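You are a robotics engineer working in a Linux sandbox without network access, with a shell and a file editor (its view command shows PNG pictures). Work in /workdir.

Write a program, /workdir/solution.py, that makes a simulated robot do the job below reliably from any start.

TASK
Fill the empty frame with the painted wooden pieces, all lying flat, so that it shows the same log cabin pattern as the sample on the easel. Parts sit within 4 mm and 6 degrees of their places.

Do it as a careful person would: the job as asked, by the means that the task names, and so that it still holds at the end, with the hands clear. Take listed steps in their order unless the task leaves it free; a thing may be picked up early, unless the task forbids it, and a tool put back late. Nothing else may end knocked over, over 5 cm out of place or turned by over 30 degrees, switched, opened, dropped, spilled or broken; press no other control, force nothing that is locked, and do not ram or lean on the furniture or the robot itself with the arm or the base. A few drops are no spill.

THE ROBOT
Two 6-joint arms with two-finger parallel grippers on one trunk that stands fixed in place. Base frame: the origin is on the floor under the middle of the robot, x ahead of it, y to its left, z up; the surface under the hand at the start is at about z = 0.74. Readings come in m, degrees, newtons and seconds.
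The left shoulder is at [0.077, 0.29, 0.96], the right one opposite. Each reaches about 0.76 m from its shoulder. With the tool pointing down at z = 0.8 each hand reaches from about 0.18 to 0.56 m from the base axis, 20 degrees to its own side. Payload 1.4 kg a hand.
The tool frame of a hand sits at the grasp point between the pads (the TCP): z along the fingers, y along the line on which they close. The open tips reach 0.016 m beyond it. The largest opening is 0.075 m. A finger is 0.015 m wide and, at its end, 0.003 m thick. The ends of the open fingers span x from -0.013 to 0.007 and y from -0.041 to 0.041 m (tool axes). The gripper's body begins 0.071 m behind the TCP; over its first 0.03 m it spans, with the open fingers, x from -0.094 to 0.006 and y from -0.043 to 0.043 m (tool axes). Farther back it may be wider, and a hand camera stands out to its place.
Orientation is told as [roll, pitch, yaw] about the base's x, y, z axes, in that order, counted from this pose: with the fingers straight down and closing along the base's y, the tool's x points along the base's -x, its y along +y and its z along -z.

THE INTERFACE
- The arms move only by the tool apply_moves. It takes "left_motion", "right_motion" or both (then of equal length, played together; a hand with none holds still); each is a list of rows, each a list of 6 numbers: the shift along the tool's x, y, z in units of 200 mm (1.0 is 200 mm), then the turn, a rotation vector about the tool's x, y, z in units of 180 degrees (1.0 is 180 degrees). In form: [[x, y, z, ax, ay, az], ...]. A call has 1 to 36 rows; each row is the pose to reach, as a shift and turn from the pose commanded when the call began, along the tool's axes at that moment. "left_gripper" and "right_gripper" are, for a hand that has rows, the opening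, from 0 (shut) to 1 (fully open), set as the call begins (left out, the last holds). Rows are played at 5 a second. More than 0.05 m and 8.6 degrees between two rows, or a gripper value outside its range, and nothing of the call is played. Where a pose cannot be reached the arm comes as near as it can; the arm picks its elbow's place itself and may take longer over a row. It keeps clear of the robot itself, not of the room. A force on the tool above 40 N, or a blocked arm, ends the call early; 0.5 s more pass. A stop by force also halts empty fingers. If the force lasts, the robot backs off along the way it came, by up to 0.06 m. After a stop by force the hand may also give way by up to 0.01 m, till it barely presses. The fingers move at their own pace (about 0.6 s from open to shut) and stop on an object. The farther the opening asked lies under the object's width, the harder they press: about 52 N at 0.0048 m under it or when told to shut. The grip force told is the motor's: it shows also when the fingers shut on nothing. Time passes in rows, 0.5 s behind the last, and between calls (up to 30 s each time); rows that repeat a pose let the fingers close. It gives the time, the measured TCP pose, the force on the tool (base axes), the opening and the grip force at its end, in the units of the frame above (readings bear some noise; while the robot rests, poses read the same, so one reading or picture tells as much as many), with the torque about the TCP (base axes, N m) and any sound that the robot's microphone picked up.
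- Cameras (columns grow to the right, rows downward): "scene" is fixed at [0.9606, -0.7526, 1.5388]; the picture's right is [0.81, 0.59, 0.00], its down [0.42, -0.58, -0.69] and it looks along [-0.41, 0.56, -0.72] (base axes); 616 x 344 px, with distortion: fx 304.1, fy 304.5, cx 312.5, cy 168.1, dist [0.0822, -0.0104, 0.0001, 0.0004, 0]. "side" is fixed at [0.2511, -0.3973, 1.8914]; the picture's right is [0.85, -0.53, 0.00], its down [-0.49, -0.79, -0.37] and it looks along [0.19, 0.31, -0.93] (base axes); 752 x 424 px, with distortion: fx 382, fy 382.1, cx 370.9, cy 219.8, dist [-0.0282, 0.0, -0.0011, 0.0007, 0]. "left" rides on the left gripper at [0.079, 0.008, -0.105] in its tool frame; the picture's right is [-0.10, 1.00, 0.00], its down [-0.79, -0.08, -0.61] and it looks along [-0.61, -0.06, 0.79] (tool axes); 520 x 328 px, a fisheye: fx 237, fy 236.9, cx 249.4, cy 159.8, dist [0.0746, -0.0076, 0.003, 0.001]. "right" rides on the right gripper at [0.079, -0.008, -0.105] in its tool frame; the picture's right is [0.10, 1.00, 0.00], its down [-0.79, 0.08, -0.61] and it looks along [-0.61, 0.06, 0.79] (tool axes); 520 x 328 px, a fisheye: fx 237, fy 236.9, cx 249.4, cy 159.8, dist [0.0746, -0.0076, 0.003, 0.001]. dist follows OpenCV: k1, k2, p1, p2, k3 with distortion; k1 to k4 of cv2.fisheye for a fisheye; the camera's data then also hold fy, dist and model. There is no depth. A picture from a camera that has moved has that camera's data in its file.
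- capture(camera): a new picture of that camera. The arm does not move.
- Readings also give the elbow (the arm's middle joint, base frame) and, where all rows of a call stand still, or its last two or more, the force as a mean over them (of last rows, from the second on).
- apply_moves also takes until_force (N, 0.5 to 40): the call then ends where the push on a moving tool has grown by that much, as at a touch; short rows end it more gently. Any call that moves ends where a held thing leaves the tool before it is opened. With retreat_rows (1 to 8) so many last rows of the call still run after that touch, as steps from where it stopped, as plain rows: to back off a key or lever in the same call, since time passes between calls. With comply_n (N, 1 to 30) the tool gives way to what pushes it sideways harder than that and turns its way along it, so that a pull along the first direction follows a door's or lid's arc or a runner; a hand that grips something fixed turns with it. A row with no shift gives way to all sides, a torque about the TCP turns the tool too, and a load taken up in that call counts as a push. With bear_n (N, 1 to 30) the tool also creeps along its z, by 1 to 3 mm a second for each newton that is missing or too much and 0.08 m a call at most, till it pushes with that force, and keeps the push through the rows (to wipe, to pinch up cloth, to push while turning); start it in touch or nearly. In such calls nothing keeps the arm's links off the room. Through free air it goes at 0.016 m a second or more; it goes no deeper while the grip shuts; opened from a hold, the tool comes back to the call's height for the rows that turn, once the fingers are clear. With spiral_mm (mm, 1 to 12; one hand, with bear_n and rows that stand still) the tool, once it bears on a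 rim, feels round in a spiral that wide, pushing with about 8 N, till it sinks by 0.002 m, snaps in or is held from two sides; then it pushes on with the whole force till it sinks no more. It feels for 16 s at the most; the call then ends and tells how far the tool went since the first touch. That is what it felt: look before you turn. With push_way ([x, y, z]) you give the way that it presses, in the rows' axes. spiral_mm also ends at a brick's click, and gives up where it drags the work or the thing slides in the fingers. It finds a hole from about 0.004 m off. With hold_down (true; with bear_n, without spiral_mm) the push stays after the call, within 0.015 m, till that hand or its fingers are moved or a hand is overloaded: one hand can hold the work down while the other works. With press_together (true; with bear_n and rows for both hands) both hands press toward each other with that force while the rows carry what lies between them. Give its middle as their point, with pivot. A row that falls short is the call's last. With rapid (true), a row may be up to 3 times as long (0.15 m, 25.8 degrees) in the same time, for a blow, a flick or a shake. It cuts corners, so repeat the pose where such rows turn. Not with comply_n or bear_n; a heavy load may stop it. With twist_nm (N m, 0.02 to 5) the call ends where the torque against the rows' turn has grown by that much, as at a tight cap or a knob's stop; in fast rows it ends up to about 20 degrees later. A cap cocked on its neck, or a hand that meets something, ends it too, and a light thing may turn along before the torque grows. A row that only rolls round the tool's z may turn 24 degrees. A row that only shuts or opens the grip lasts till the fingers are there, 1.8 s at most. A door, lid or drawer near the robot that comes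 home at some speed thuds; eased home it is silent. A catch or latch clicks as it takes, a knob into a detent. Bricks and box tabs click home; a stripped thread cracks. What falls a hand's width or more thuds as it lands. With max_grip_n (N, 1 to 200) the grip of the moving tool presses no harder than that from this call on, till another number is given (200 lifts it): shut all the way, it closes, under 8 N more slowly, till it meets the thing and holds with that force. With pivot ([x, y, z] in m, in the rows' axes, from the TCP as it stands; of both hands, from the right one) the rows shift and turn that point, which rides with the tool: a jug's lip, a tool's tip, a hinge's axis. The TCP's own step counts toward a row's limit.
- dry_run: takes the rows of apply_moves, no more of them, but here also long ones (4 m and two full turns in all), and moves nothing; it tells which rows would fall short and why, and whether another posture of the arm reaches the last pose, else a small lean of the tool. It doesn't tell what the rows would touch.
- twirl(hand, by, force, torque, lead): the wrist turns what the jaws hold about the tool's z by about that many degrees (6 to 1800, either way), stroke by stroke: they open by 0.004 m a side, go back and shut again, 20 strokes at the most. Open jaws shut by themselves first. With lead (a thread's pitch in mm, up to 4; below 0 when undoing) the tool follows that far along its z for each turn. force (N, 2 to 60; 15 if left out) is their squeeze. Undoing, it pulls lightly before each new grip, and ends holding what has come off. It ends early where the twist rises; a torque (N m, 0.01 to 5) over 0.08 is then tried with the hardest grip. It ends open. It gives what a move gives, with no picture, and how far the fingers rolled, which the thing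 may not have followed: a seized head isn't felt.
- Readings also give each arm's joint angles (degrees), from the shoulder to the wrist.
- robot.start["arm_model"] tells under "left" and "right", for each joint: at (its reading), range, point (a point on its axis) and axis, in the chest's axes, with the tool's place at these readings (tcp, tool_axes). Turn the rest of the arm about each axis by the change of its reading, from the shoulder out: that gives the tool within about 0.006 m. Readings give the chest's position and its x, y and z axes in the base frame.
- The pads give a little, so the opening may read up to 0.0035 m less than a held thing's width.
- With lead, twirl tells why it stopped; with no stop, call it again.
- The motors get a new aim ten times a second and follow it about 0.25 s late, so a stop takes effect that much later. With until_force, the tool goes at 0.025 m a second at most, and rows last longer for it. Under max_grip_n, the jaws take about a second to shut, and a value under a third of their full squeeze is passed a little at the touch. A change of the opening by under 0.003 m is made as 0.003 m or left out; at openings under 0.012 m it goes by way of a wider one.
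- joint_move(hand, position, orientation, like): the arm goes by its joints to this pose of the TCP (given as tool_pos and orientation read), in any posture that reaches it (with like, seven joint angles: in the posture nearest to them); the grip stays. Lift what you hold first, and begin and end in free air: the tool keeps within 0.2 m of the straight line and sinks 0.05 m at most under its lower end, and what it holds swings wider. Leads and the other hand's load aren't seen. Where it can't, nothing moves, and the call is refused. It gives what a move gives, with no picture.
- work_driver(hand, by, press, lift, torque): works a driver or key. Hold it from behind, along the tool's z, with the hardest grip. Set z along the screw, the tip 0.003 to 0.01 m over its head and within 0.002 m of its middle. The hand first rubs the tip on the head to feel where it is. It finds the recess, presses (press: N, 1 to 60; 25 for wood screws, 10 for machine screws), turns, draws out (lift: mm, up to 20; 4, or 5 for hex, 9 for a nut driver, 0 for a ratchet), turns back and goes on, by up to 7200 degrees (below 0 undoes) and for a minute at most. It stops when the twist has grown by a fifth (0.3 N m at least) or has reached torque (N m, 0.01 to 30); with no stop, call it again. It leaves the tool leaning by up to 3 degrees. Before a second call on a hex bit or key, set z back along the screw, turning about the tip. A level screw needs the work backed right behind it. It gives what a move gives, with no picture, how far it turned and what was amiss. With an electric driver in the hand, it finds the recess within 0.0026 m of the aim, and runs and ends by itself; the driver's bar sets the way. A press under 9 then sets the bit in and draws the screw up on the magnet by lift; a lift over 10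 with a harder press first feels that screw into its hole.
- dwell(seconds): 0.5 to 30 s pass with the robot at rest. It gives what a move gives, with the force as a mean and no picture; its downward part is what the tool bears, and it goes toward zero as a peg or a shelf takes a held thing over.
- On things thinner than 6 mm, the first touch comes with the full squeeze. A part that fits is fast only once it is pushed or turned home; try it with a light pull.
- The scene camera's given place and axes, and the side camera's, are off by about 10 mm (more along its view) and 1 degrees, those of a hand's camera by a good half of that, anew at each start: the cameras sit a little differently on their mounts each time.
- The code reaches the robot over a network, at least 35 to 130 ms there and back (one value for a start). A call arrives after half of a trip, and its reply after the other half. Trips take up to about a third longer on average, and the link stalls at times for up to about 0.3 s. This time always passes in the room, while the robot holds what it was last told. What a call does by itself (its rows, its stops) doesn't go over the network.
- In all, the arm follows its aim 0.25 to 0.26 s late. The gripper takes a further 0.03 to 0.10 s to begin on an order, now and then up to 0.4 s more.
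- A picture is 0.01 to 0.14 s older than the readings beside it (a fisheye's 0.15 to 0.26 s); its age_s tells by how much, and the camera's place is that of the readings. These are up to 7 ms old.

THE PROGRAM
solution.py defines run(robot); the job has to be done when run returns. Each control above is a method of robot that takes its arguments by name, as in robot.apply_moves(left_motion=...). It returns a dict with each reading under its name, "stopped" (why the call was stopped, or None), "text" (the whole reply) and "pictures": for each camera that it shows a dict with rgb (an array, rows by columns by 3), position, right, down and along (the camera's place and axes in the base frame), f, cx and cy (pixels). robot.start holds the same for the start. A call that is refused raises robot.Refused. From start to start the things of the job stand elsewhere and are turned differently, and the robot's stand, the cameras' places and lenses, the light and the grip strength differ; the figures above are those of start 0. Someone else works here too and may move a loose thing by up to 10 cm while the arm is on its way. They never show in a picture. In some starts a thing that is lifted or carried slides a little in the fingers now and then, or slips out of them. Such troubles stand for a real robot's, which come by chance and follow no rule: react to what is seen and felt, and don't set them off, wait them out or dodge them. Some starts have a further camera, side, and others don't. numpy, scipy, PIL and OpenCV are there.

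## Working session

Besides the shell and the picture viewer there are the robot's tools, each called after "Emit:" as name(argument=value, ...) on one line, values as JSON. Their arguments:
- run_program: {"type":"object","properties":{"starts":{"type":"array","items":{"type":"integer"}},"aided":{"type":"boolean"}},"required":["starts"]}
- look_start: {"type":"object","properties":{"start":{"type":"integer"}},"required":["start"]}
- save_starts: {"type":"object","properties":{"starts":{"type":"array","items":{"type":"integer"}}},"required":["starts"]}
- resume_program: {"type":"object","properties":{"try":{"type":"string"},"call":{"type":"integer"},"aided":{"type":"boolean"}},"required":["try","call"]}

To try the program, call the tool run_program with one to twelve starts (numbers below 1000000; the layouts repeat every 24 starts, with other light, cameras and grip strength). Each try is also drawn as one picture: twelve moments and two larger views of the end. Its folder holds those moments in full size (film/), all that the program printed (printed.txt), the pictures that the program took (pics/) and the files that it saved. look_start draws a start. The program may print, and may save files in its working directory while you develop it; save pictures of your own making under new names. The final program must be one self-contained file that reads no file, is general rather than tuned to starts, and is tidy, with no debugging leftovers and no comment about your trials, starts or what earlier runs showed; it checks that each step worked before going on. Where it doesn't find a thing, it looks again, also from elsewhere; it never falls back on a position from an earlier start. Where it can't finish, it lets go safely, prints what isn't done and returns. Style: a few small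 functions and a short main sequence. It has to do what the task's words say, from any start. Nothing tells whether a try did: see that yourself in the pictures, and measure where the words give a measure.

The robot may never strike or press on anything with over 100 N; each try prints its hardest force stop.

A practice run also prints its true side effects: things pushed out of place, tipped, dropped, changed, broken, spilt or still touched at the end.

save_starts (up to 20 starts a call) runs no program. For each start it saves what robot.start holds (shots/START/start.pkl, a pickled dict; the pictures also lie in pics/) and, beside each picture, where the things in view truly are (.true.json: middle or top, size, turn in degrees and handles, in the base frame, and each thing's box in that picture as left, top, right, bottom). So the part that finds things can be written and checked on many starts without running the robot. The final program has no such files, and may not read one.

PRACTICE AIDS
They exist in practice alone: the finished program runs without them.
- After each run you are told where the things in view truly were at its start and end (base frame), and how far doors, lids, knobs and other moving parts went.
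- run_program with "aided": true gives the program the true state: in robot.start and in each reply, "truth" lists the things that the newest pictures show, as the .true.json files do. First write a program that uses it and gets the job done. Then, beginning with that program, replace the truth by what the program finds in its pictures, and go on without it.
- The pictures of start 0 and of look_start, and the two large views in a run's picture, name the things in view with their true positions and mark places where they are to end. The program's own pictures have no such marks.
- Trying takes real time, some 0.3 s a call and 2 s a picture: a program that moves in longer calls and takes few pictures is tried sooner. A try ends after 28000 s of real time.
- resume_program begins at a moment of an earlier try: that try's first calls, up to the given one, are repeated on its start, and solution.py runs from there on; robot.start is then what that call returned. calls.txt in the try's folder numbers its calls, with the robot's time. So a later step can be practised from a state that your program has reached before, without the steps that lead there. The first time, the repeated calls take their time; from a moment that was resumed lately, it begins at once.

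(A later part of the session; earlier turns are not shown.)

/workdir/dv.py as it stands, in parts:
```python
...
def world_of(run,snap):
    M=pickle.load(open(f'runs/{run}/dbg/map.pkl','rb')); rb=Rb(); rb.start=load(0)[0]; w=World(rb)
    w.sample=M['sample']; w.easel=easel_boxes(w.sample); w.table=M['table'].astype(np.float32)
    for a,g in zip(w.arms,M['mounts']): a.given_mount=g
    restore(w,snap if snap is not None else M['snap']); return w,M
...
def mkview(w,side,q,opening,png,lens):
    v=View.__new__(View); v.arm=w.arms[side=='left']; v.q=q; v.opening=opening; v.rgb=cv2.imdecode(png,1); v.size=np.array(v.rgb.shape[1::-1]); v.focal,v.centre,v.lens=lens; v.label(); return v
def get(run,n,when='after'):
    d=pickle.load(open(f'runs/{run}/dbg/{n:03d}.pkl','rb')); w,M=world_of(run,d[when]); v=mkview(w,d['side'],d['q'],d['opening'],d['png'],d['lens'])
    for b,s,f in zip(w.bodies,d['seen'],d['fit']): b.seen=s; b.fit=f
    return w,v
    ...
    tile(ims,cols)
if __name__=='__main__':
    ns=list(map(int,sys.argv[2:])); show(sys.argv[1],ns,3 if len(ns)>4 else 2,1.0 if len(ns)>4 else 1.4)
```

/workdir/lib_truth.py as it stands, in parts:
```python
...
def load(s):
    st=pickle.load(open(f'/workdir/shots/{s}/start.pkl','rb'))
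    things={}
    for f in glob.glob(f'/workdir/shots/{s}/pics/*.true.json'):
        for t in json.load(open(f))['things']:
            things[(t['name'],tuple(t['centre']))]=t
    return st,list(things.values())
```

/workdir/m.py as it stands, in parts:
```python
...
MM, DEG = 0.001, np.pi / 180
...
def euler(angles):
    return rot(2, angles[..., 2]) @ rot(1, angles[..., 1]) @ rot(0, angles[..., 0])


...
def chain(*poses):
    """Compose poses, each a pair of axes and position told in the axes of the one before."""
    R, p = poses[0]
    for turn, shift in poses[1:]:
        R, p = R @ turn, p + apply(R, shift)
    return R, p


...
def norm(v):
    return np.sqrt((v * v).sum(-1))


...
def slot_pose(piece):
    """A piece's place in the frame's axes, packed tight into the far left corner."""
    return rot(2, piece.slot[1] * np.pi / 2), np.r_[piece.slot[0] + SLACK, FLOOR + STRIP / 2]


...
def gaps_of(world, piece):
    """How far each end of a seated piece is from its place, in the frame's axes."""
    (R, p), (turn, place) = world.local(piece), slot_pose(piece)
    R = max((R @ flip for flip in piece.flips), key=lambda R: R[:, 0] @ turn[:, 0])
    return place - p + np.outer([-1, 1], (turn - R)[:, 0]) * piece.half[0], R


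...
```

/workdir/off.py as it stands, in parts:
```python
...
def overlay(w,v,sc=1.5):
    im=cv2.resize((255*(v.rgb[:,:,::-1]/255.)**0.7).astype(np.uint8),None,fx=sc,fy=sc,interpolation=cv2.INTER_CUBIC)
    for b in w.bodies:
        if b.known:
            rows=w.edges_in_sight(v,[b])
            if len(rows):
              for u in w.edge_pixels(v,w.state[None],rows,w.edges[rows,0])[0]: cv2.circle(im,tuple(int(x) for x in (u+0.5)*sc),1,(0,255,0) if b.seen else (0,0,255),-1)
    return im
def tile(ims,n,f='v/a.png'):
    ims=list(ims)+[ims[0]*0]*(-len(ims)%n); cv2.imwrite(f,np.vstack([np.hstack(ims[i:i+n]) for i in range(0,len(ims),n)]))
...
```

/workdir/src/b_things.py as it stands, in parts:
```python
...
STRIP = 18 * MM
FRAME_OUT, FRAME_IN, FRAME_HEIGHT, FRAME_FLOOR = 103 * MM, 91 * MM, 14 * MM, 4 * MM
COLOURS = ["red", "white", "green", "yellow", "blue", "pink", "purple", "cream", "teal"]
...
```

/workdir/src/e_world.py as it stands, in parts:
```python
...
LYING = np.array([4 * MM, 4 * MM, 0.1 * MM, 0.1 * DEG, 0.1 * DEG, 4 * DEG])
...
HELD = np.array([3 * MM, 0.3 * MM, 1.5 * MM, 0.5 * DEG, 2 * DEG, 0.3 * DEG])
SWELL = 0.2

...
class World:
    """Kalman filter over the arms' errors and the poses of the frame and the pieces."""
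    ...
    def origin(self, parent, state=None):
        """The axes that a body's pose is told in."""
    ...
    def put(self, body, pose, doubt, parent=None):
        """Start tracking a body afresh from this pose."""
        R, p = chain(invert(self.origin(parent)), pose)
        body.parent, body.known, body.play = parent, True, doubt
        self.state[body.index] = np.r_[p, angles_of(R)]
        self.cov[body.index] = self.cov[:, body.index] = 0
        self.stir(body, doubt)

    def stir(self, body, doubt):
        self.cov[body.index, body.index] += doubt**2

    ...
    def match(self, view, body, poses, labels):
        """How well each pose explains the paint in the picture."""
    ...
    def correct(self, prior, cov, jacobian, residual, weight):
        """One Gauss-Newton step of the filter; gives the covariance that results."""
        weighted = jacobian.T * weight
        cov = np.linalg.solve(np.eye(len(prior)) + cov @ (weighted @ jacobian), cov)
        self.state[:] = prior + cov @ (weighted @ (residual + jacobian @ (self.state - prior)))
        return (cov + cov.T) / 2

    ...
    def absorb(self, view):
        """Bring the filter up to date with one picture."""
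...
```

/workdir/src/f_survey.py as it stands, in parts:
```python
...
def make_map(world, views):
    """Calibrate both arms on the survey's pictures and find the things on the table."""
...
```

View /workdir/runs/016_start3/film.png

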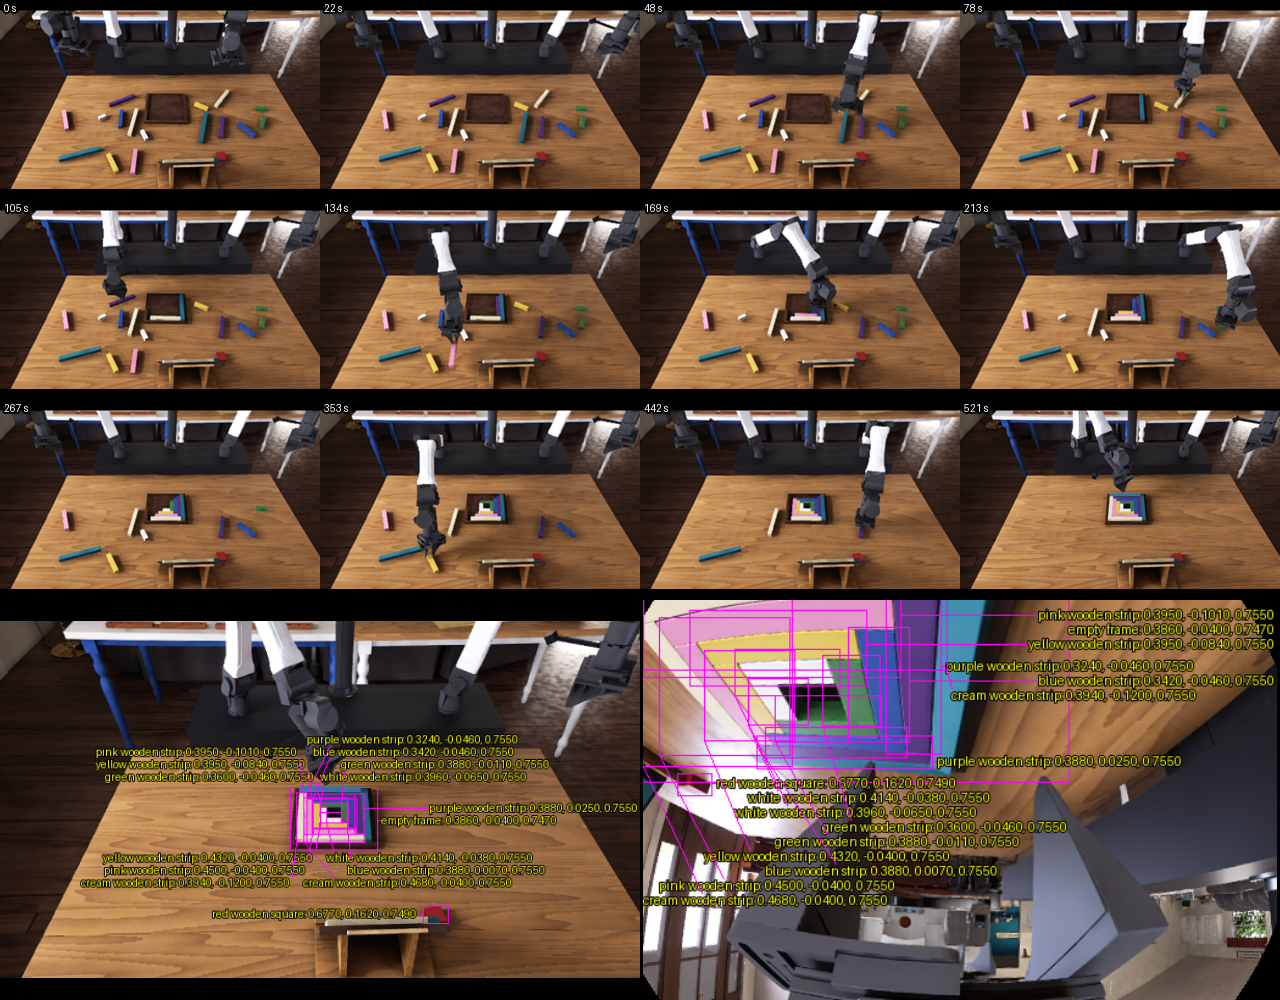

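```bash
cd /workdir; cat > ev.sh <<'E'
#!/bin/bash
# compact event log
python3 - "$@" <<'P'
import sys,re
for run in sys.argv[1:]:
    out=[]; cur=''
    for l in open(f'/workdir/runs/{run}/log.txt'):
        m=re.match(r'\[c(\d+) l(\d+)\] (.*)',l)
        if not m: continue
        t=m[3].replace(' piece of ','').replace(' mm',''); t=re.sub(r'\s+',' ',t) if not t.startswith('  ') else t
        if t.startswith('lay'): out.append(cur); cur=f'l{m[2]} {t[4:]}:'
        elif t.startswith('pick'): a=t.split(); cur+=f' P{a[1][0]}({a[4]},{a[6]},{a[8]})'+('' if a[2] in cur else a[2])
        elif t.startswith(' -> pick'): cur+='' if 'True' in t else '!'
        elif t.startswith('rest'): cur+=' R'
        elif t.startswith('seat'): cur+=' S'+(t.split()[-1] if t.split()[-1]!='0' else '')
        elif t.startswith(('nudge','drag','find')): cur+=f' {t.split()[0]}@{m[2]}'
        elif t.startswith((' -> seat',' -> nudge')): cur+=t[t.index('gaps')+4:].replace('[ ','[').replace(' roll ','r').replace(' fit ','f').strip() if 'gaps' in t else '?'
        elif t.startswith(' -> lay'): cur+='' if 'True' in t else ' FAIL'
        elif t.startswith(('STOP','map','end','Trace','note')): cur+=' {'+t[:90]+'}'
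    print(run,*out,cur,sep='\n')
P
E
chmod +x ev.sh; ./ev.sh 016_start3 016_start4 016_start21
```

```text
016_start3
 {map: missing []} Pl(-10,0,20)teal180 S[-0.2 -0.4 0. -0.2 -0.6 -0. ]r0.0f0.84 Pl(-20,0,4)cream144 S[0.1 4.7 -0. -0. 4.7 -0. ]r0.0f0.64 Pr(-10,0,2)purple144 S[-1.6 1.8 -0. -1.6 0.3 -0. ]r-0.0f0.74 Pr(-30,0,51)pink108 S[3.4 -2.4 -0. 1.7 -2.4 -0. ]r-0.0f0.74 Pr(0,0,0)blue108 S[-0. -0. -0. -0. 0. -0.]r0.0f0.44 Pl(10,0,-11)yellow72 S[0.7 2.6 -0. 0. 2.6 -0. ]r0.0f0.73 Pl(0,0,0)green72 S[0.3 -0.8 -0. 0.3 -0.3 -0. ]r0.0f0.83 Pr(0,0,0)white36 S[-0.1 -0.6 -0. -0.5 -0.6 -0. ]r-0.0f0.71 Pl(-30,13,15)red36! Pr(20,0,-4)white54 S[-0.8 -1.7 0. -0.8 -0. 0. ]r-0.0f0.72 Pl(0,0,0)green54 S[0.4 0.4 -0. 0.6 0.4 -0. ]r-0.0f0.85 Pr(30,-13,-42)yellow90 S[1.7 2.8 0. 1.7 2.7 -0. ]r0.0f0.77 Pl(10,0,-2)blue90 S[1.5 1. -0. 1.4 1. 0. ]r-0.0f0.66 Pr(0,0,0)pink126 S[0. 1.2 -0. 0. 1.1 -0. ]r-0.0f0.58 Pl(-10,0,2)purple126 S[0.9 2.1 -0. 0.4 2.1 0. ]r-0.0f0.82 Pr(0,0,9)cream162 S[0.4 0.9 0. 0.4 1.4 -0. ]r-0.0f0.72 Pr(-30,-13,15)teal162 S[0.6 -4. 0. 0.5 -4. -0. ]r0.0f0.80 {end t 520.4 cpu 24}
016_start4
 {map: missing []} Pr(-10,0,20)teal180 S[0.2 -1. 0. 0.2 0.1 -0. ]r-0.0f0.63 Pl(0,0,0)cream144 R Pr(-20,0,4)! Pr(-20,0,22)purple144 {STOP stopped in row 2 (right hand): the held thing left the tool; the commanded pose is no}! Pr(10,-0,-2)pink108 S[1.1 -0.4 -0. -1.9 -0.4 -0. ]r-0.0f0.70 Pr(-10,0,2)blue108 S[-2.9 0.1 0. -2.9 0.3 -0. ]r-0.0f0.74 Pr(10,0,-20)yellow72 S[-1.6 -0.4 -0. -2.2 -0.4 -0. ]r-0.0f0.76 Pl(0,0,0)green72 R Pr(0,0,0)white36 S[-2. -2.6 -0. -2.2 -2.6 -0. ]r-0.0f0.71 Pr(30,0,-6)red36 S[-0.6 0.9 -0. -0.6 1.6 -0. ]r-0.0f0.65 Pl(0,0,0)white54 R Pr(0,0,0)green54! Pr(0,0,0)yellow90! Pl(-30,0,42)blue90 R {Traceback (most recent call last):} {end t 343.7 cpu 16}
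016_start21
 {map: missing []} Pl(0,0,18)teal180 S[0.7 0.4 -0. 0.7 0.5 -0. ]r0.0f0.75 Pl(0,0,0)cream144 R Pr(0,0,0) S[4.3 1.6 0. 4.3 1.6 -0. ]r0.0f0.44 Pr(0,0,0)purple144 S[3. -0.6 -0. 3. 0.6 -0. ]r0.0f0.48 Pr(0,0,0)pink108 S[0.4 0.6 -0. 0.5 0.6 -0. ]r0.0f0.70 Pr(-10,-15,2)blue108 S[0.5 -0.9 0. 0.5 0.6 -0. ]r-0.0f0.63 Pl(-30,0,6)yellow72! Pl(10,0,-2)green72 S[0.5 -0.1 -0. 0.5 0.9 -0. ]r-0.0f0.67 Pr(0,0,0)white36 S[-0.1 -0.7 -0. 0.2 -0.7 -0. ]r-0.0f0.61 Pr(20,0,-4)red36 S[0. -0.8 -0. 0. -0.2 -0. ]r0.0f0.70 Pl(-20,0,4)white54! Pl(-10,0,2)green54 S[0.6 0.8 -0. 1.3 0.8 -0. ]r0.0f0.90 Pr(10,-0,-11)yellow90 S[-0.5 0.4 -0. -0.5 -0.6 -0. ]r0.0f0.80 Pl(-30,0,15)blue90 S[1.7 0.9 -0. 1.5 0.9 0. ]r0.0f0.91 Pr(0,0,0)pink126 S[0.2 4.7 0. 0.3 0.7 -0. ]r0.0f0.72 Pl(-10,0,2)purple126 S[1. 1.4 -0. 0.9 1.4 0. ]r-0.0f0.67 Pr(0,0,-9)cream162 S[3.2 1.9 0. 3.2 0.5 -0. ]r-0.0f0.76 Pr(-10,-15,11)teal162 S[2.7 1.9 -0. 1.7 1.9 -0. ]r-0.0f0.51 {end t 503.0 cpu 25}
```

```bash
cd /workdir; sed -i 's/103 \* MM, 91 \* MM, 14 \* MM, 4 \* MM/103 * MM, 91 * MM, 14 * MM, 6 * MM/' src/b_things.py; grep -h STOP runs/016_start4/log.txt | cut -c1-300; ls runs/016_start3; cat > rp.py <<'E'
from dv import *
import os
def replay(run,upto=999,hook=None,remap=True):
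    w,M=world_of(run,None); last=M['snap']
    if remap:
        w2=World(w.robot)
        for a,b in zip(w2.arms,w.arms): a.given_mount=b.given_mount; a.q=b.q
        w=w2; make_map(w,[mkview(w,*v) for v in M['views']])
    n=0
    while n<upto and os.path.exists(f'runs/{run}/dbg/{n+1:03d}.pkl'):
        n+=1; d=pickle.load(open(f'runs/{run}/dbg/{n:03d}.pkl','rb')); s=d['before']; new=[]
        for a,x in zip(w.arms,s['arms']): a.q,a.opening=x[0],x[2]
        for b,(par,k,play),old in zip(w.bodies,s['b'],last['b']):
            P={None:None,'frame':w.frame,'right':w.arms[0],'left':w.arms[1]}[par]; x=s['state'][b.index].copy()
            if k and (par!=old[0] or abs(x-last['state'][b.index]).max()>1e-9):
                if par=='frame' and run<'017': x[2]+=.002
                w.put(b,chain(w.origin(P),(euler(x[3:]),x[:3])),HELD if par in('left','right') else getattr(m,'SEATED',LYING) if par else LYING,P); new.append(b)
            elif k and b.known: w.stir(b,np.sqrt(np.maximum(np.diag(s['cov'])[b.index]-np.diag(last['cov'])[b.index],0)))
            if not k: b.known=False; b.parent=None
        v=mkview(w,d['side'],d['q'],d['opening'],d['png'],d['lens']); w.absorb(v); last=d['after']
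        if hook: hook(w,v,n,new)
    return w,v
def gaps(w,p): return (gaps_of(w,p)[0][:,:2]/MM).ravel()
if __name__=='__main__':
  for run in sys.argv[1:]:
    first={}; ff=[]
    def hook(w,v,n,new):
        if w.frame.shown>4: ff.append(w.frame.fit)
        for b in new:
            if b.parent is w.frame: first[b]=(n,gaps(w,b),b.fit,b.shown)
    w,v=replay(run,hook=hook); print(run,'frame fit',np.percentile(ff,[5,25,50]))
    for b,(n,g,f,sh) in first.items(): print(f'  l{n}',COLOURS[b.colour],round(2*b.half[0]/MM),g.round(1),'f%.2f s%.0f'%(f,sh),'end',gaps(w,b).round(1))
E
python rp.py 016_start3 016_start21
```

```text
[c96 l15] STOP stopped in row 2 (right hand): the held thing left the tool; the commanded pose is now the measured one
[c97 l15]     glide [ 0.  0. 50.] miss [ -3.3   3.2 -20.7] [0.3 1.  0.2] dq [0.2, 0.85, 2.96, -2.8, -0.03, -0.01] STOPPED
calls.txt
dbg
film
film.png
log.txt
pics
printed.txt
solution.py
016_start3 frame fit [0.56 0.66 0.77]
  l6 teal 180 [ 0.2 -0.5  0.2 -0.9] f0.86 s17 end [0.1 0.1 0.1 0. ]
  l12 cream 144 [ 0.   1.  -0.3  1. ] f0.92 s11 end [-0.4 -0.2 -0.9 -0.2]
  l18 purple 144 [-0.5  1.2 -0.5  0. ] f0.79 s9 end [-0.  -0.  -0.   0.8]
  l24 pink 108 [ 3.5 -0.5  1.6 -0.5] f0.85 s17 end [-1.4 -0.2 -1.5 -0.2]
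  l30 blue 108 [0.4 3.4 0.4 3.5] f0.59 s16 end [0.  3.6 0.  3.6]
  l36 yellow 72 [ 0.8  2.6 -0.2  2.6] f0.76 s16 end [ 0.8 -0.2  0.2 -0.1]
  l42 green 72 [-0.2 -0.9 -0.2 -0.6] f0.90 s16 end [-0.8 -0.5 -0.8 -0.2]
  l48 white 36 [-0.2 -0.8 -0.4 -0.8] f0.75 s13 end [-0.2 -1.  -0.1 -1. ]
  l56 white 54 [-0.4 -1.7 -0.4 -0.2] f0.70 s15 end [ 0.1 -0.8  0.1 -0.3]
  l62 green 54 [ 0.2 -0.3  0.3 -0.3] f0.83 s8 end [-0.3  0.5  0.1  0.5]
  l68 yellow 90 [2.6 2.6 2.6 2.4] f0.79 s17 end [ 0.1  0.1  0.1 -0.3]
  l74 blue 90 [1.4 0.3 1.3 0.3] f0.65 s17 end [-0.3  0.4 -0.1  0.4]
  l80 pink 126 [0.  0.8 0.  0.9] f0.69 s14 end [-0.5  0.2 -0.5 -0.5]
  l86 purple 126 [0.7 1.8 0.2 1.8] f0.86 s14 end [-0.2  0.6  0.6  0.6]
  l92 cream 162 [0.5 0.5 0.5 1.3] f0.77 s14 end [0.5 0.5 0.5 1.1]
  l98 teal 162 [ 0.4 -4.4  0.1 -4.4] f0.80 s9 end [ 0.4 -4.4  0.1 -4.4]
016_start21 frame fit [0.64 0.73 0.81]
  l6 teal 180 [0.6 0.3 0.6 0.5] f0.91 s12 end [0.2 0.3 0.2 0.4]
  l17 cream 144 [4.6 0.3 4.6 0.3] f0.70 s17 end [-0.1  0.1 -0.1  0.1]
  l23 purple 144 [ 2.  -0.5  2.   1. ] f0.47 s17 end [1.1 0.1 1.1 0.6]
  l29 pink 108 [0.8 1.7 0.3 1.7] f0.85 s13 end [-0.5  0.1 -0.3  0.1]
  l35 blue 108 [ 0.2 -0.6  0.2  1.2] f0.72 s17 end [-0.8 -0.  -0.8 -0.2]
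  l43 green 72 [ 1.2 -0.2  1.2  0.8] f0.76 s14 end [ 0.4 -0.3  0.4 -0. ]
  l49 white 36 [-0.  -0.4  0.1 -0.4] f0.71 s14 end [ 0.3 -0.4  0.3 -0.4]
  l55 red 36 [ 0.4 -0.4  0.4  0.1] f0.72 s15 end [ 0.3 -0.4  0.3 -0.2]
  l62 green 54 [0.2 0.1 0.8 0.1] f0.89 s8 end [ 0.6 -0.6  0.9 -0.6]
  l68 yellow 90 [-0.3  0.5 -0.3 -0.3] f0.73 s15 end [ -1.8   4.1   2.2 -22.5]
  l74 blue 90 [1.3 0.6 1.1 0.6] f0.91 s10 end [ 0.2 -0.4  0.2 -0.4]
  l80 pink 126 [0.2 4.8 0.2 0.9] f0.68 s14 end [-0.2  3.8 -0.2  1.8]
  l86 purple 126 [0.7 1.2 0.6 1.2] f0.77 s12 end [0.1 1.  0.8 1. ]
  l92 cream 162 [3.3 2.2 3.3 0.5] f0.81 s15 end [ 2.9  1.4  2.9 -0.4]
  l98 teal 162 [2.7 2.1 1.8 2.1] f0.57 s11 end [2.7 2.1 1.8 2.1]
```

```bash
cd /workdir; cat > rv.py <<'E'
from rp import *
def views(spec,cols=3,sc=1.6,crop=(100,0,420,230)):
    ims=[]
    for run,ns in spec:
        def hook(w,v,n,new):
            if n in ns:
                im=overlay(w,v,sc)[int(crop[1]*sc):int(crop[3]*sc),int(crop[0]*sc):int(crop[2]*sc)].copy(); cv2.putText(im,str(n),(4,18),0,.6,(255,255,0),2); ims.append(im)
        replay(run,max(ns),hook)
    tile(ims,cols)
if __name__=='__main__': views([('016_start3',(24,30,68,98)),('016_start21',(17,23))])
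E
python rv.py
```

```text
(no output)
```

View /workdir/v/a.png

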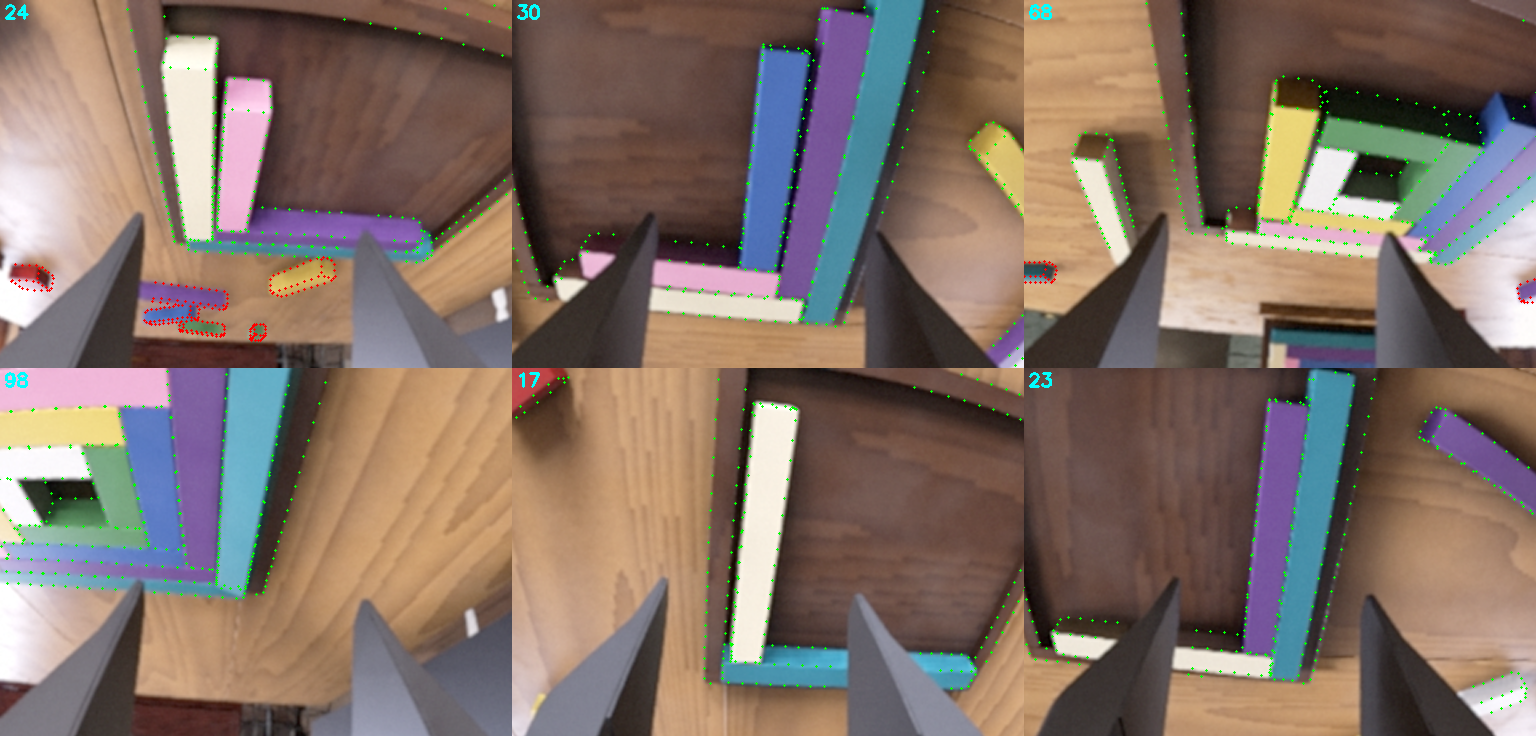

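```bash
cd /workdir; for x in "3 23" "3 29" "3 67" "21 16" "21 79"; do set -- $x; grep -E " l$2\]" runs/016_start$1/log.txt | head -3 | cut -c1-170; done; python - <<'E'
import re,glob,numpy as np
np.set_printoptions(precision=2,suppress=True,linewidth=200)
rows=[]
for f in glob.glob('/workdir/runs/016*/log.txt'):
    for l in open(f):
        if 'glide' in l and 'STOP' not in l:
            v=[float(x) for x in re.findall(r'-?\d+\.\d*',l.split('glide')[1])]; rows.append(v)
r=np.array(rows); d=r[:,:3]; m=r[:,3:6]; n=np.linalg.norm(d,axis=1)
for name,k in (('slide',(abs(d[:,2])<4)&(n>4)),('down',(d[:,2]<-8)),('up',d[:,2]>8)):
    u=d[k]/n[k,None]; print(name,k.sum(),'mean',m[k].mean(0),'sd',m[k].std(0),'along',(m[k]*u).sum(1).mean(),'dq sd',r[k,9:].std(0))
E
```

```text
[c116 l23]   look r 0.09s frame 1 0.70 [391.8 -37.5] -1.2 held 1 0.82 [ 34.3  -0.1 -40.5] [   0.   -30.4 -179.9]
[c117 l23]     glide [ -0.9   0.6 -14.5] miss [ 0.6 -1.6  0.2] [-0.2  0.1 -0.2] dq [-0.16, 0.07, -0.23, 0.36, 0.16, 0.05] 
[c118 l23]     glide [ 6.   7.9 -0.2] miss [-2.7 -1.8 -2.1] [-0.3  0.5 -0.2] dq [-0.03, -0.02, 0.5, -0.02, 0.13, 0.15] 
[c134 l29]   look r 0.21s frame 1 0.73 [394.4 -38.1] -0.6 held 1 0.64 [ -1.5   0.4 -19.9] [  0.    0.5 179.8]
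[c135 l29]     glide [ -0.9   0.4 -17.4] miss [0.2 0.1 0.3] [ 0.4 -0.1  0.2] dq [-0.07, -0.35, 0.57, -0.55, -0.2, -0.24] 
[c136 l29]     glide [ 6.4  6.4 -0.3] miss [-2.1 -1.9 -1.7] [-0.5  0.3  0.1] dq [0.07, 0.01, 0.43, 0.12, 0.24, 0.0] 
[c255 l67]   look r 0.20s frame 1 0.28 [394.6 -35. ] -0.6 held 1 0.61 [ 25.5  -0.  -38.1] [-0.1 30.1  0.2]
[c256 l67]     glide [  0.8   0.3 -14.4] miss [-2.3 -0.4 -1.6] [-0.2  0.4 -0. ] dq [0.15, 0.17, 0.06, 0.29, -0.05, 0.2] 
[c257 l67]     glide [8.9 6.8 1.7] miss [-3.3 -4.2 -3.4] [-0.8  0.9 -0.1] dq [-0.13, 0.31, 0.17, 0.7, 0.0, -0.11] 
[c95 l16]   look r 0.15s frame 1 0.88 [393.7 -73.5] -2.3 held 1 0.50 [  1.   -0.  -15.9] [ -0.    0.  179.9]
[c96 l16]     glide [  1.5   0.2 -13. ] miss [-2.1 -1.4 -4.3] [-0.4  0.4  0.1] dq [0.04, 0.26, 0.57, -0.31, 0.12, -0.03] 
[c97 l16]     glide [8.8 7.7 4.3] miss [-4.9 -2.4 -1.7] [-0.6  1.2 -0.2] dq [0.01, 0.22, 0.08, 1.01, -0.17, 0.17] 
[c291 l79]   look r 0.19s frame 1 0.68 [394.4 -73.9] -2.5 held 1 0.62 [ -1.   -0.2 -19.7] [ 0.2 -0.8  0.1]
[c292 l79]     glide [  0.5  -0.6 -18.2] miss [0.1 0.6 0.1] [-0.2  0.2  0. ] dq [0.12, 0.3, -0.54, 0.53, 0.11, 0.09] 
[c293 l79]     glide [ 6.7  5.6 -0.1] miss [-2.6  0.2 -1.2] [-0.1  0.4  0.2] dq [0.16, 0.09, 0.24, 0.12, -0.06, -0.08] 
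slide 40 mean [-1.35 -0.92 -0.63] sd [1.43 1.27 1.24] along -1.6794278260617488 dq sd [0.1  0.22 0.33 0.4  0.14 0.13]
down 173 mean [-0.26 -0.02  0.6 ] sd [1.24 0.86 4.91] along -0.624007094069071 dq sd [0.14 0.61 0.47 0.77 0.17 0.17]
up 130 mean [ 0.2   0.01 -1.27] sd [1.07 0.73 3.9 ] along -1.2676923076923077 dq sd [0.12 0.34 0.73 0.78 0.06 0.11]
```

```bash
cd /workdir; python - <<'E'
from dv import *
for run in ('016_start3','016_start21'):
    for n in (5,23,45,70,95):
        d=pickle.load(open(f'runs/{run}/dbg/{n:03d}.pkl','rb'))['after']
        print(run[4:],n,*[x for a in d['arms'] for x in (a[4]/DEG,a[5]/DEG)])
E
grep -h glide runs/016*/log.txt | awk -F'miss' '{split($2,a,/[][]/); n=split(a[2],b," "); if (b[3]>4 || b[3]<-4) print}' | cut -c1-150 | head -12; sed -n '/l15\]/p' runs/016_start4/log.txt | head -0; python dv.py 016_start4 10 11 12 13 14 15
```

```text
start3 5 [0.3  0.9  0.52 0.26 0.46 0.48] [0.   0.1  0.05 0.   0.   0.  ] [0.3  0.87 0.46 0.28 0.46 0.47] [ 0.    0.12  0.09  0.01  0.   -0.01]
start3 23 [0.3  0.81 0.38 0.29 0.56 0.45] [0.   0.16 0.06 0.02 0.02 0.  ] [0.29 0.8  0.48 0.39 0.49 0.47] [ 0.01  0.17  0.08  0.09 -0.02 -0.01]
start3 45 [0.3  0.86 0.36 0.26 0.51 0.4 ] [0.   0.12 0.08 0.   0.08 0.03] [0.28 0.85 0.45 0.32 0.49 0.46] [-0.    0.13  0.1   0.04  0.02 -0.02]
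start3 70 [0.3  0.77 0.55 0.5  0.51 0.48] [ 0.    0.19 -0.05  0.16  0.02  0.08] [0.28 0.9  0.34 0.23 0.52 0.44] [-0.    0.1   0.17 -0.02  0.03 -0.03]
start3 95 [0.3  0.86 0.39 0.24 0.51 0.41] [ 0.    0.12  0.09 -0.01  0.02  0.11] [0.28 0.84 0.48 0.41 0.53 0.49] [-0.    0.14  0.08  0.1   0.03 -0.06]
start21 5 [0.3  0.9  0.52 0.26 0.46 0.48] [0.   0.1  0.05 0.   0.   0.  ] [0.3  0.85 0.4  0.28 0.46 0.47] [ 0.    0.14  0.13  0.01  0.   -0.01]
start21 23 [0.3  0.77 0.45 0.36 0.46 0.48] [ 0.    0.19  0.1   0.06  0.   -0.  ] [0.3  0.83 0.36 0.33 0.46 0.47] [-0.    0.15  0.15  0.05  0.   -0.01]
start21 45 [0.29 0.91 0.35 0.27 0.47 0.51] [-0.01  0.09  0.16  0.01 -0.03  0.03] [0.3  0.93 0.43 0.32 0.51 0.49] [-0.    0.08  0.11  0.04  0.03  0.01]
start21 70 [0.29 0.83 0.34 0.26 0.44 0.5 ] [-0.01  0.15  0.17 -0.   -0.04 -0.01] [0.3  0.87 0.49 0.42 0.51 0.49] [-0.    0.12  0.07  0.11  0.03 -0.01]
start21 95 [0.26 0.99 0.15 0.12 0.46 0.42] [-0.02  0.04  0.3  -0.09 -0.05 -0.06] [0.3  0.81 0.51 0.47 0.52 0.49] [-0.    0.16  0.05  0.14  0.03  0.  ]
[c96 l16]     glide [  1.5   0.2 -13. ] miss [-2.1 -1.4 -4.3] [-0.4  0.4  0.1] dq [0.04, 0.26, 0.57, -0.31, 0.12, -0.03] 
[c142 l31]     glide [  1.2   2.  -14.8] miss [2.2 1.  4.2] [ 0.  -0.5  0.2] dq [0.1, -0.34, -0.18, -0.02, -0.09, -0.04] 
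[c144 l31]     glide [ 0.  0. 50.] miss [-1.2  0.2 -4.6] [ 0.   0.5 -0. ] dq [0.02, 0.49, -0.01, 0.02, 0.05, 0.02] 
[c343 l94]     glide [ 0.  0. 50.] miss [-1.6  2.  -5. ] [0.3 0.7 0.1] dq [0.13, 0.43, 0.15, 0.15, 0.08, 0.07] 
[c84 l11]     glide [ 0.  0. 30.] miss [-0.3  0.9 -4.6] [0.3 0.4 0.1] dq [0.05, 0.61, -0.19, 0.06, -0.01, -0.01] 
[c107 l19]     glide [ -2.4  -3.3 -53.3] miss [-4.5 -2.9 -6.5] [-0.4  1.   0.1] dq [-0.14, -0.2, 1.59, -0.39, -0.01, -0.27] 
[c250 l64]     glide [ 0.  0. 50.] miss [-1.3  0.  -4.9] [-0.1  0.8  0. ] dq [0.02, 0.97, -1.13, 0.99, 0.02, -0.0] 
[c345 l94]     glide [ 0.  0. 50.] miss [-2.5  0.6 -6.3] [0.  0.9 0.1] dq [0.05, 0.6, -0.04, 0.29, 0.03, -0.06] 
[c97 l15]     glide [ 0.  0. 50.] miss [ -3.3   3.2 -20.7] [0.3 1.  0.2] dq [0.2, 0.85, 2.96, -2.8, -0.03, -0.01] STOPPED
[c157 l35]     glide [  3.6  -2.5 -35. ] miss [-1.1 -0.6 -6.1] [-0.2  0.5 -0.2] dq [-0.02, 0.82, 0.08, -0.43, 0.21, 0.17] 
[c159 l36]     glide [  0.8   0.2 -10.4] miss [-1.   0.6 -6.6] [-0.1  0.5 -0.1] dq [0.11, 0.95, 0.01, -0.49, 0.11, 0.25] 
[c161 l36]     glide [ 0.  0. 50.] miss [ 0.7  0.6 -5.7] [-0.   0.3 -0.2] dq [0.09, 0.93, -0.18, -0.44, 0.02, 0.27] 
```

View /workdir/v/a.png

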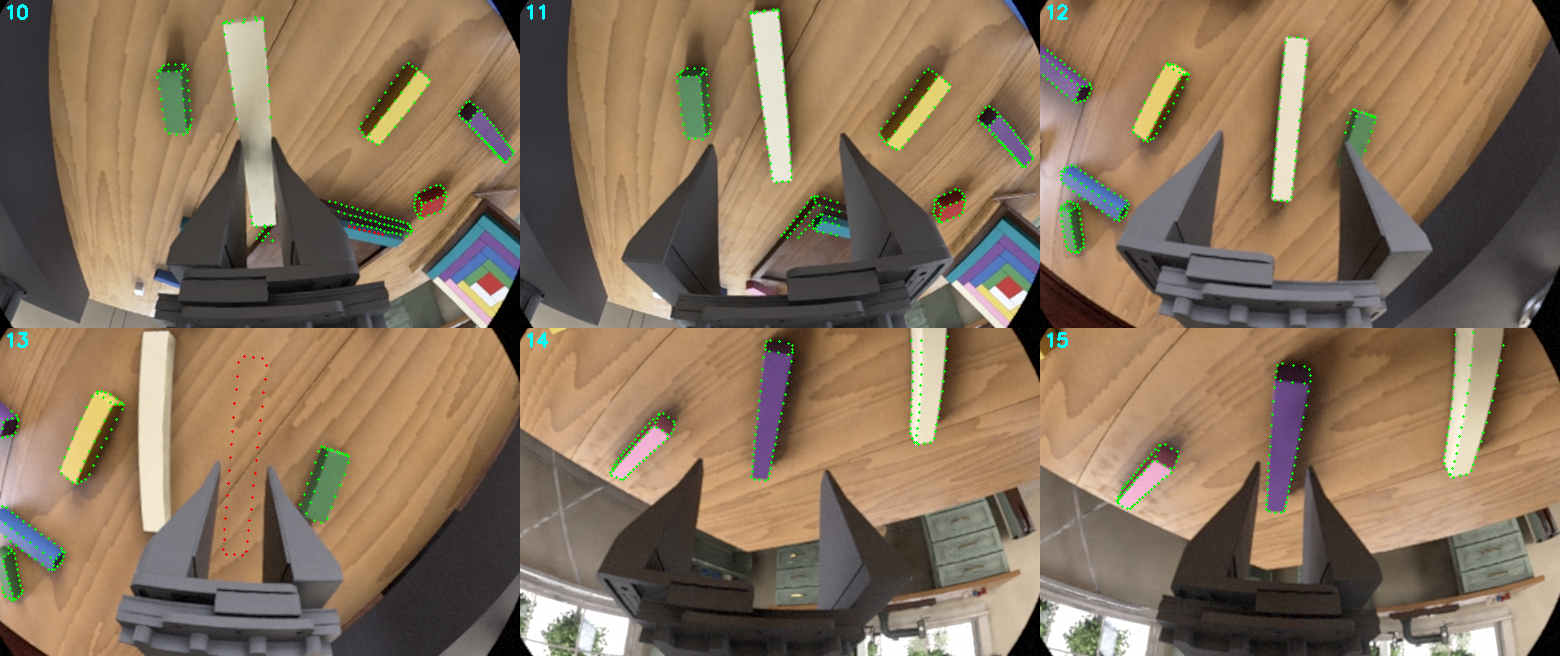

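```bash
cd /workdir; cat > t7.py <<'E'
from rp import *
m.SEATED=np.array([3*MM,3*MM,4*MM,8*DEG,4*DEG,3*DEG])
for sw in map(float,sys.argv[1:]):
  m.SWELL=sw; Z_=[]; H=[]
  for run in ('016_start3','016_start21','016_start4'):
    out=[]
    def hook(w,v,n,new):
        for b in new:
            if b.parent is w.frame:
                g=gaps_of(w,b)[0][:,2]/MM; r=w.state[b.index[3]]/DEG; out.append('%d:%.1f/%.1f/%.0f'%(n,-g[0],-g[1],r)); Z_.append([-g.mean(),g[1]-g[0],r])
                J=np.zeros((3,len(w.state))); J[range(3),b.index[2:5]]=1
                w.cov=w.correct(w.state.copy(),w.cov,J,np.r_[slot_pose(b)[1][2],0,0]-w.state[b.index[2:5]],1/LYING[2:5]**2); b.play=LYING
    w,v=replay(run,hook=hook); print(' '.join(out)); H.append([a.error[[14,18,19,20]]/MM for a in w.arms])
  print(sw,np.median(Z_,0),1.48*np.median(abs(Z_-np.median(Z_,0)),0),np.array(H).reshape(6,4).T)
E
python t7.py 0.2 0.0
```

```text
6:3.2/0.0/-1 12:1.7/3.2/1 18:1.1/1.0/-1 24:3.5/2.2/-1 30:4.8/2.2/-4 36:1.0/1.6/1 42:1.2/1.2/1 48:1.7/1.4/-0 56:-1.3/-1.2/-1 62:0.2/0.9/-2 68:-1.3/-0.5/1 74:-0.3/-0.8/-2 80:3.9/1.8/1 86:0.1/-0.2/-0 92:0.1/0.5/1 98:-3.0/4.5/-6
6:3.1/0.7/0 17:7.5/3.1/-1 23:5.3/2.1/3 29:0.7/4.6/1 35:0.2/0.9/-5 43:0.3/1.0/3 49:4.2/1.8/-1 55:0.6/1.7/0 62:0.1/1.5/-0 68:2.8/1.2/-0 74:-0.2/-0.5/0 80:2.3/2.1/2 86:0.7/-0.4/-1 92:-4.1/6.3/-5 98:4.6/9.8/-2
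6:4.8/0.9/0 22:1.7/0.5/3 28:3.0/1.7/-2 34:0.3/0.5/-2 45:2.8/2.5/0 51:0.5/1.8/1
0.2 [ 1.21  0.2  -0.28] [1.51 1.71 1.68] [[ -1.53  -3.89  -3.75  -6.63  -4.51  -4.14]
 [ -5.72   4.32   3.84  -4.19   2.05   0.86]
 [ -4.15   3.28  -4.62   0.63   2.8   -3.23]
 [  9.57  -3.58 -10.96   2.38  -6.15   0.93]]
6:1.1/-0.3/-1 12:1.1/1.8/-0 18:-0.4/0.9/-1 24:3.1/1.7/-1 30:4.0/2.0/-4 36:0.1/0.3/1 42:-0.6/0.5/0 48:0.9/0.7/0 56:-1.8/-1.6/-1 62:-0.7/0.0/-2 68:-1.6/-0.9/1 74:-1.0/-2.0/-1 80:3.8/1.8/-1 86:-0.1/-0.9/-1 92:-0.9/0.8/1 98:-3.3/4.4/-9
6:4.0/0.8/-0 17:4.9/3.0/-0 23:4.8/1.9/2 29:-0.1/4.5/2 35:-0.6/0.6/-4 43:-0.5/0.5/-0 49:3.0/0.7/-1 55:0.1/1.2/-0 62:-0.7/0.4/-1 68:1.1/0.3/-4 74:-0.8/-1.3/0 80:-0.6/1.8/2 86:0.4/-1.9/-1 92:-5.0/6.5/-5 98:2.8/9.7/-2
6:3.0/0.6/-1 22:0.7/-1.3/-1 28:2.0/1.2/-3 34:-1.1/-0.3/-1 45:1.7/1.6/1 51:0.2/1.5/0
0.0 [ 0.58 -0.21 -0.76] [1.53 1.68 1.14] [[ -0.6   -3.03  -3.3   -5.31  -3.69  -3.63]
 [ -5.62   4.4    4.06  -3.96   2.29   1.41]
 [ -4.19   3.4   -4.66   0.58   2.67  -3.26]
 [  9.74  -3.74 -11.36   2.43  -6.28   0.55]]
```

```bash
cd /workdir; sed -i 's/^SWELL = 0.2/SWELL = 0.1/' src/e_world.py; grep -n -A12 "rest left green" runs/016_start4/log.txt | cut -c1-160 | head -9; grep -A14 "pick left yellow piece of 72" runs/016_start21/log.txt | cut -c1-160 | head -12; python - <<'E'
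from dv import *
ims=[]
for run,n in (('016_start4',38),('016_start4',39),('016_start3',67),('016_start3',50),('016_start21',37),('016_start21',98)):
    w,v=get(run,n); im=overlay(w,v,1); cv2.putText(im,str(n),(4,18),0,.6,(255,255,0),2); ims.append(im)
tile(ims,3)
E
```

```text
121:[c162 l37] rest left green piece of 72 mm
122-[c164 l38]   look l 0.14s frame 1 0.66 [ 489.2 -148.2] 1.6 held 1 0.76 [  1.3  -0.1 -11.1] [ -0.1   0.5 180.1]
123-[c165 l38]     glide [  3.7   0.8 -46.1] miss [-3.7  0.8 12.9] [ 0.1 -0.3 -0.2] dq [-0.37, -2.14, 0.76, 1.26, -0.23, -0.22] 
124-[c167 l38]     glide [ 0.  0. 18.] miss [-0.9  1.5 -3.4] [-0.1 -0.1 -0.1] dq [0.01, -0.11, 1.06, -1.05, -0.04, 0.11] 
125-[c168 l38]     glide [ 0.  0. 30.] miss [-1.8  2.2 -5.5] [ 0.1  0.2 -0.1] dq [0.02, 0.02, 1.31, -1.15, 0.07, 0.11] 
126-[c169 l39]   look l 0.15s frame 1 0.73 [ 489.3 -148. ] 1.6
127-[c169 l39]  -> rest None
128-[c169 l39] pick right white piece of 36 mm tilt 0 roll 0 along 0
129-[c172 l40]   look r 0.08s frame 0 0.00 [ 489.3 -148. ] 1.6
[c155 l35] pick left yellow piece of 72 mm tilt -30 roll 0 along 6
[c158 l36]   look l 0.12s frame 0 0.70 [394.  -75.1] -2.7
[c159 l36]     glide [  4.3   1.4 -42.4] miss [1.3 1.  2. ] [ 0.2 -0.2 -0.2] dq [0.1, 0.01, -0.44, 0.3, -0.06, 0.33] 
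[c160 l37]   look l 0.11s frame 1 0.62 [393.3 -75.1] -2.5
[c161 l37]     glide [ -2.5  -0.1 -18.3] miss [ 0.7 -2.4  3. ] [-0.1 -0.3 -0.1] dq [-0.21, -0.07, -0.47, 0.24, -0.07, -0.05] 
[c162 l37]     shut [0.0, 0.075]
[c163 l37]     glide [ 0.  0. 40.] miss [ 0.5 -0.9 -0.7] [-0.   0.  -0.1] dq [-0.06, 0.37, -0.56, 0.19, 0.02, 0.03] 
[c163 l37]  -> pick False
[c163 l37] pick left green piece of 72 mm tilt 10 roll 0 along -2
[c165 l38]   look l 0.08s frame 0 0.00 [393.3 -75.1] -2.5
[c166 l38]     glide [ -1.4   1.6 -30.3] miss [1.  0.1 0.6] [-0.  -0.2 -0.2] dq [0.02, 0.01, -0.17, -0.03, 0.03, 0.2] 
[c167 l39]   look l 0.08s frame 0 0.00 [393.2 -75.1] -2.5
```

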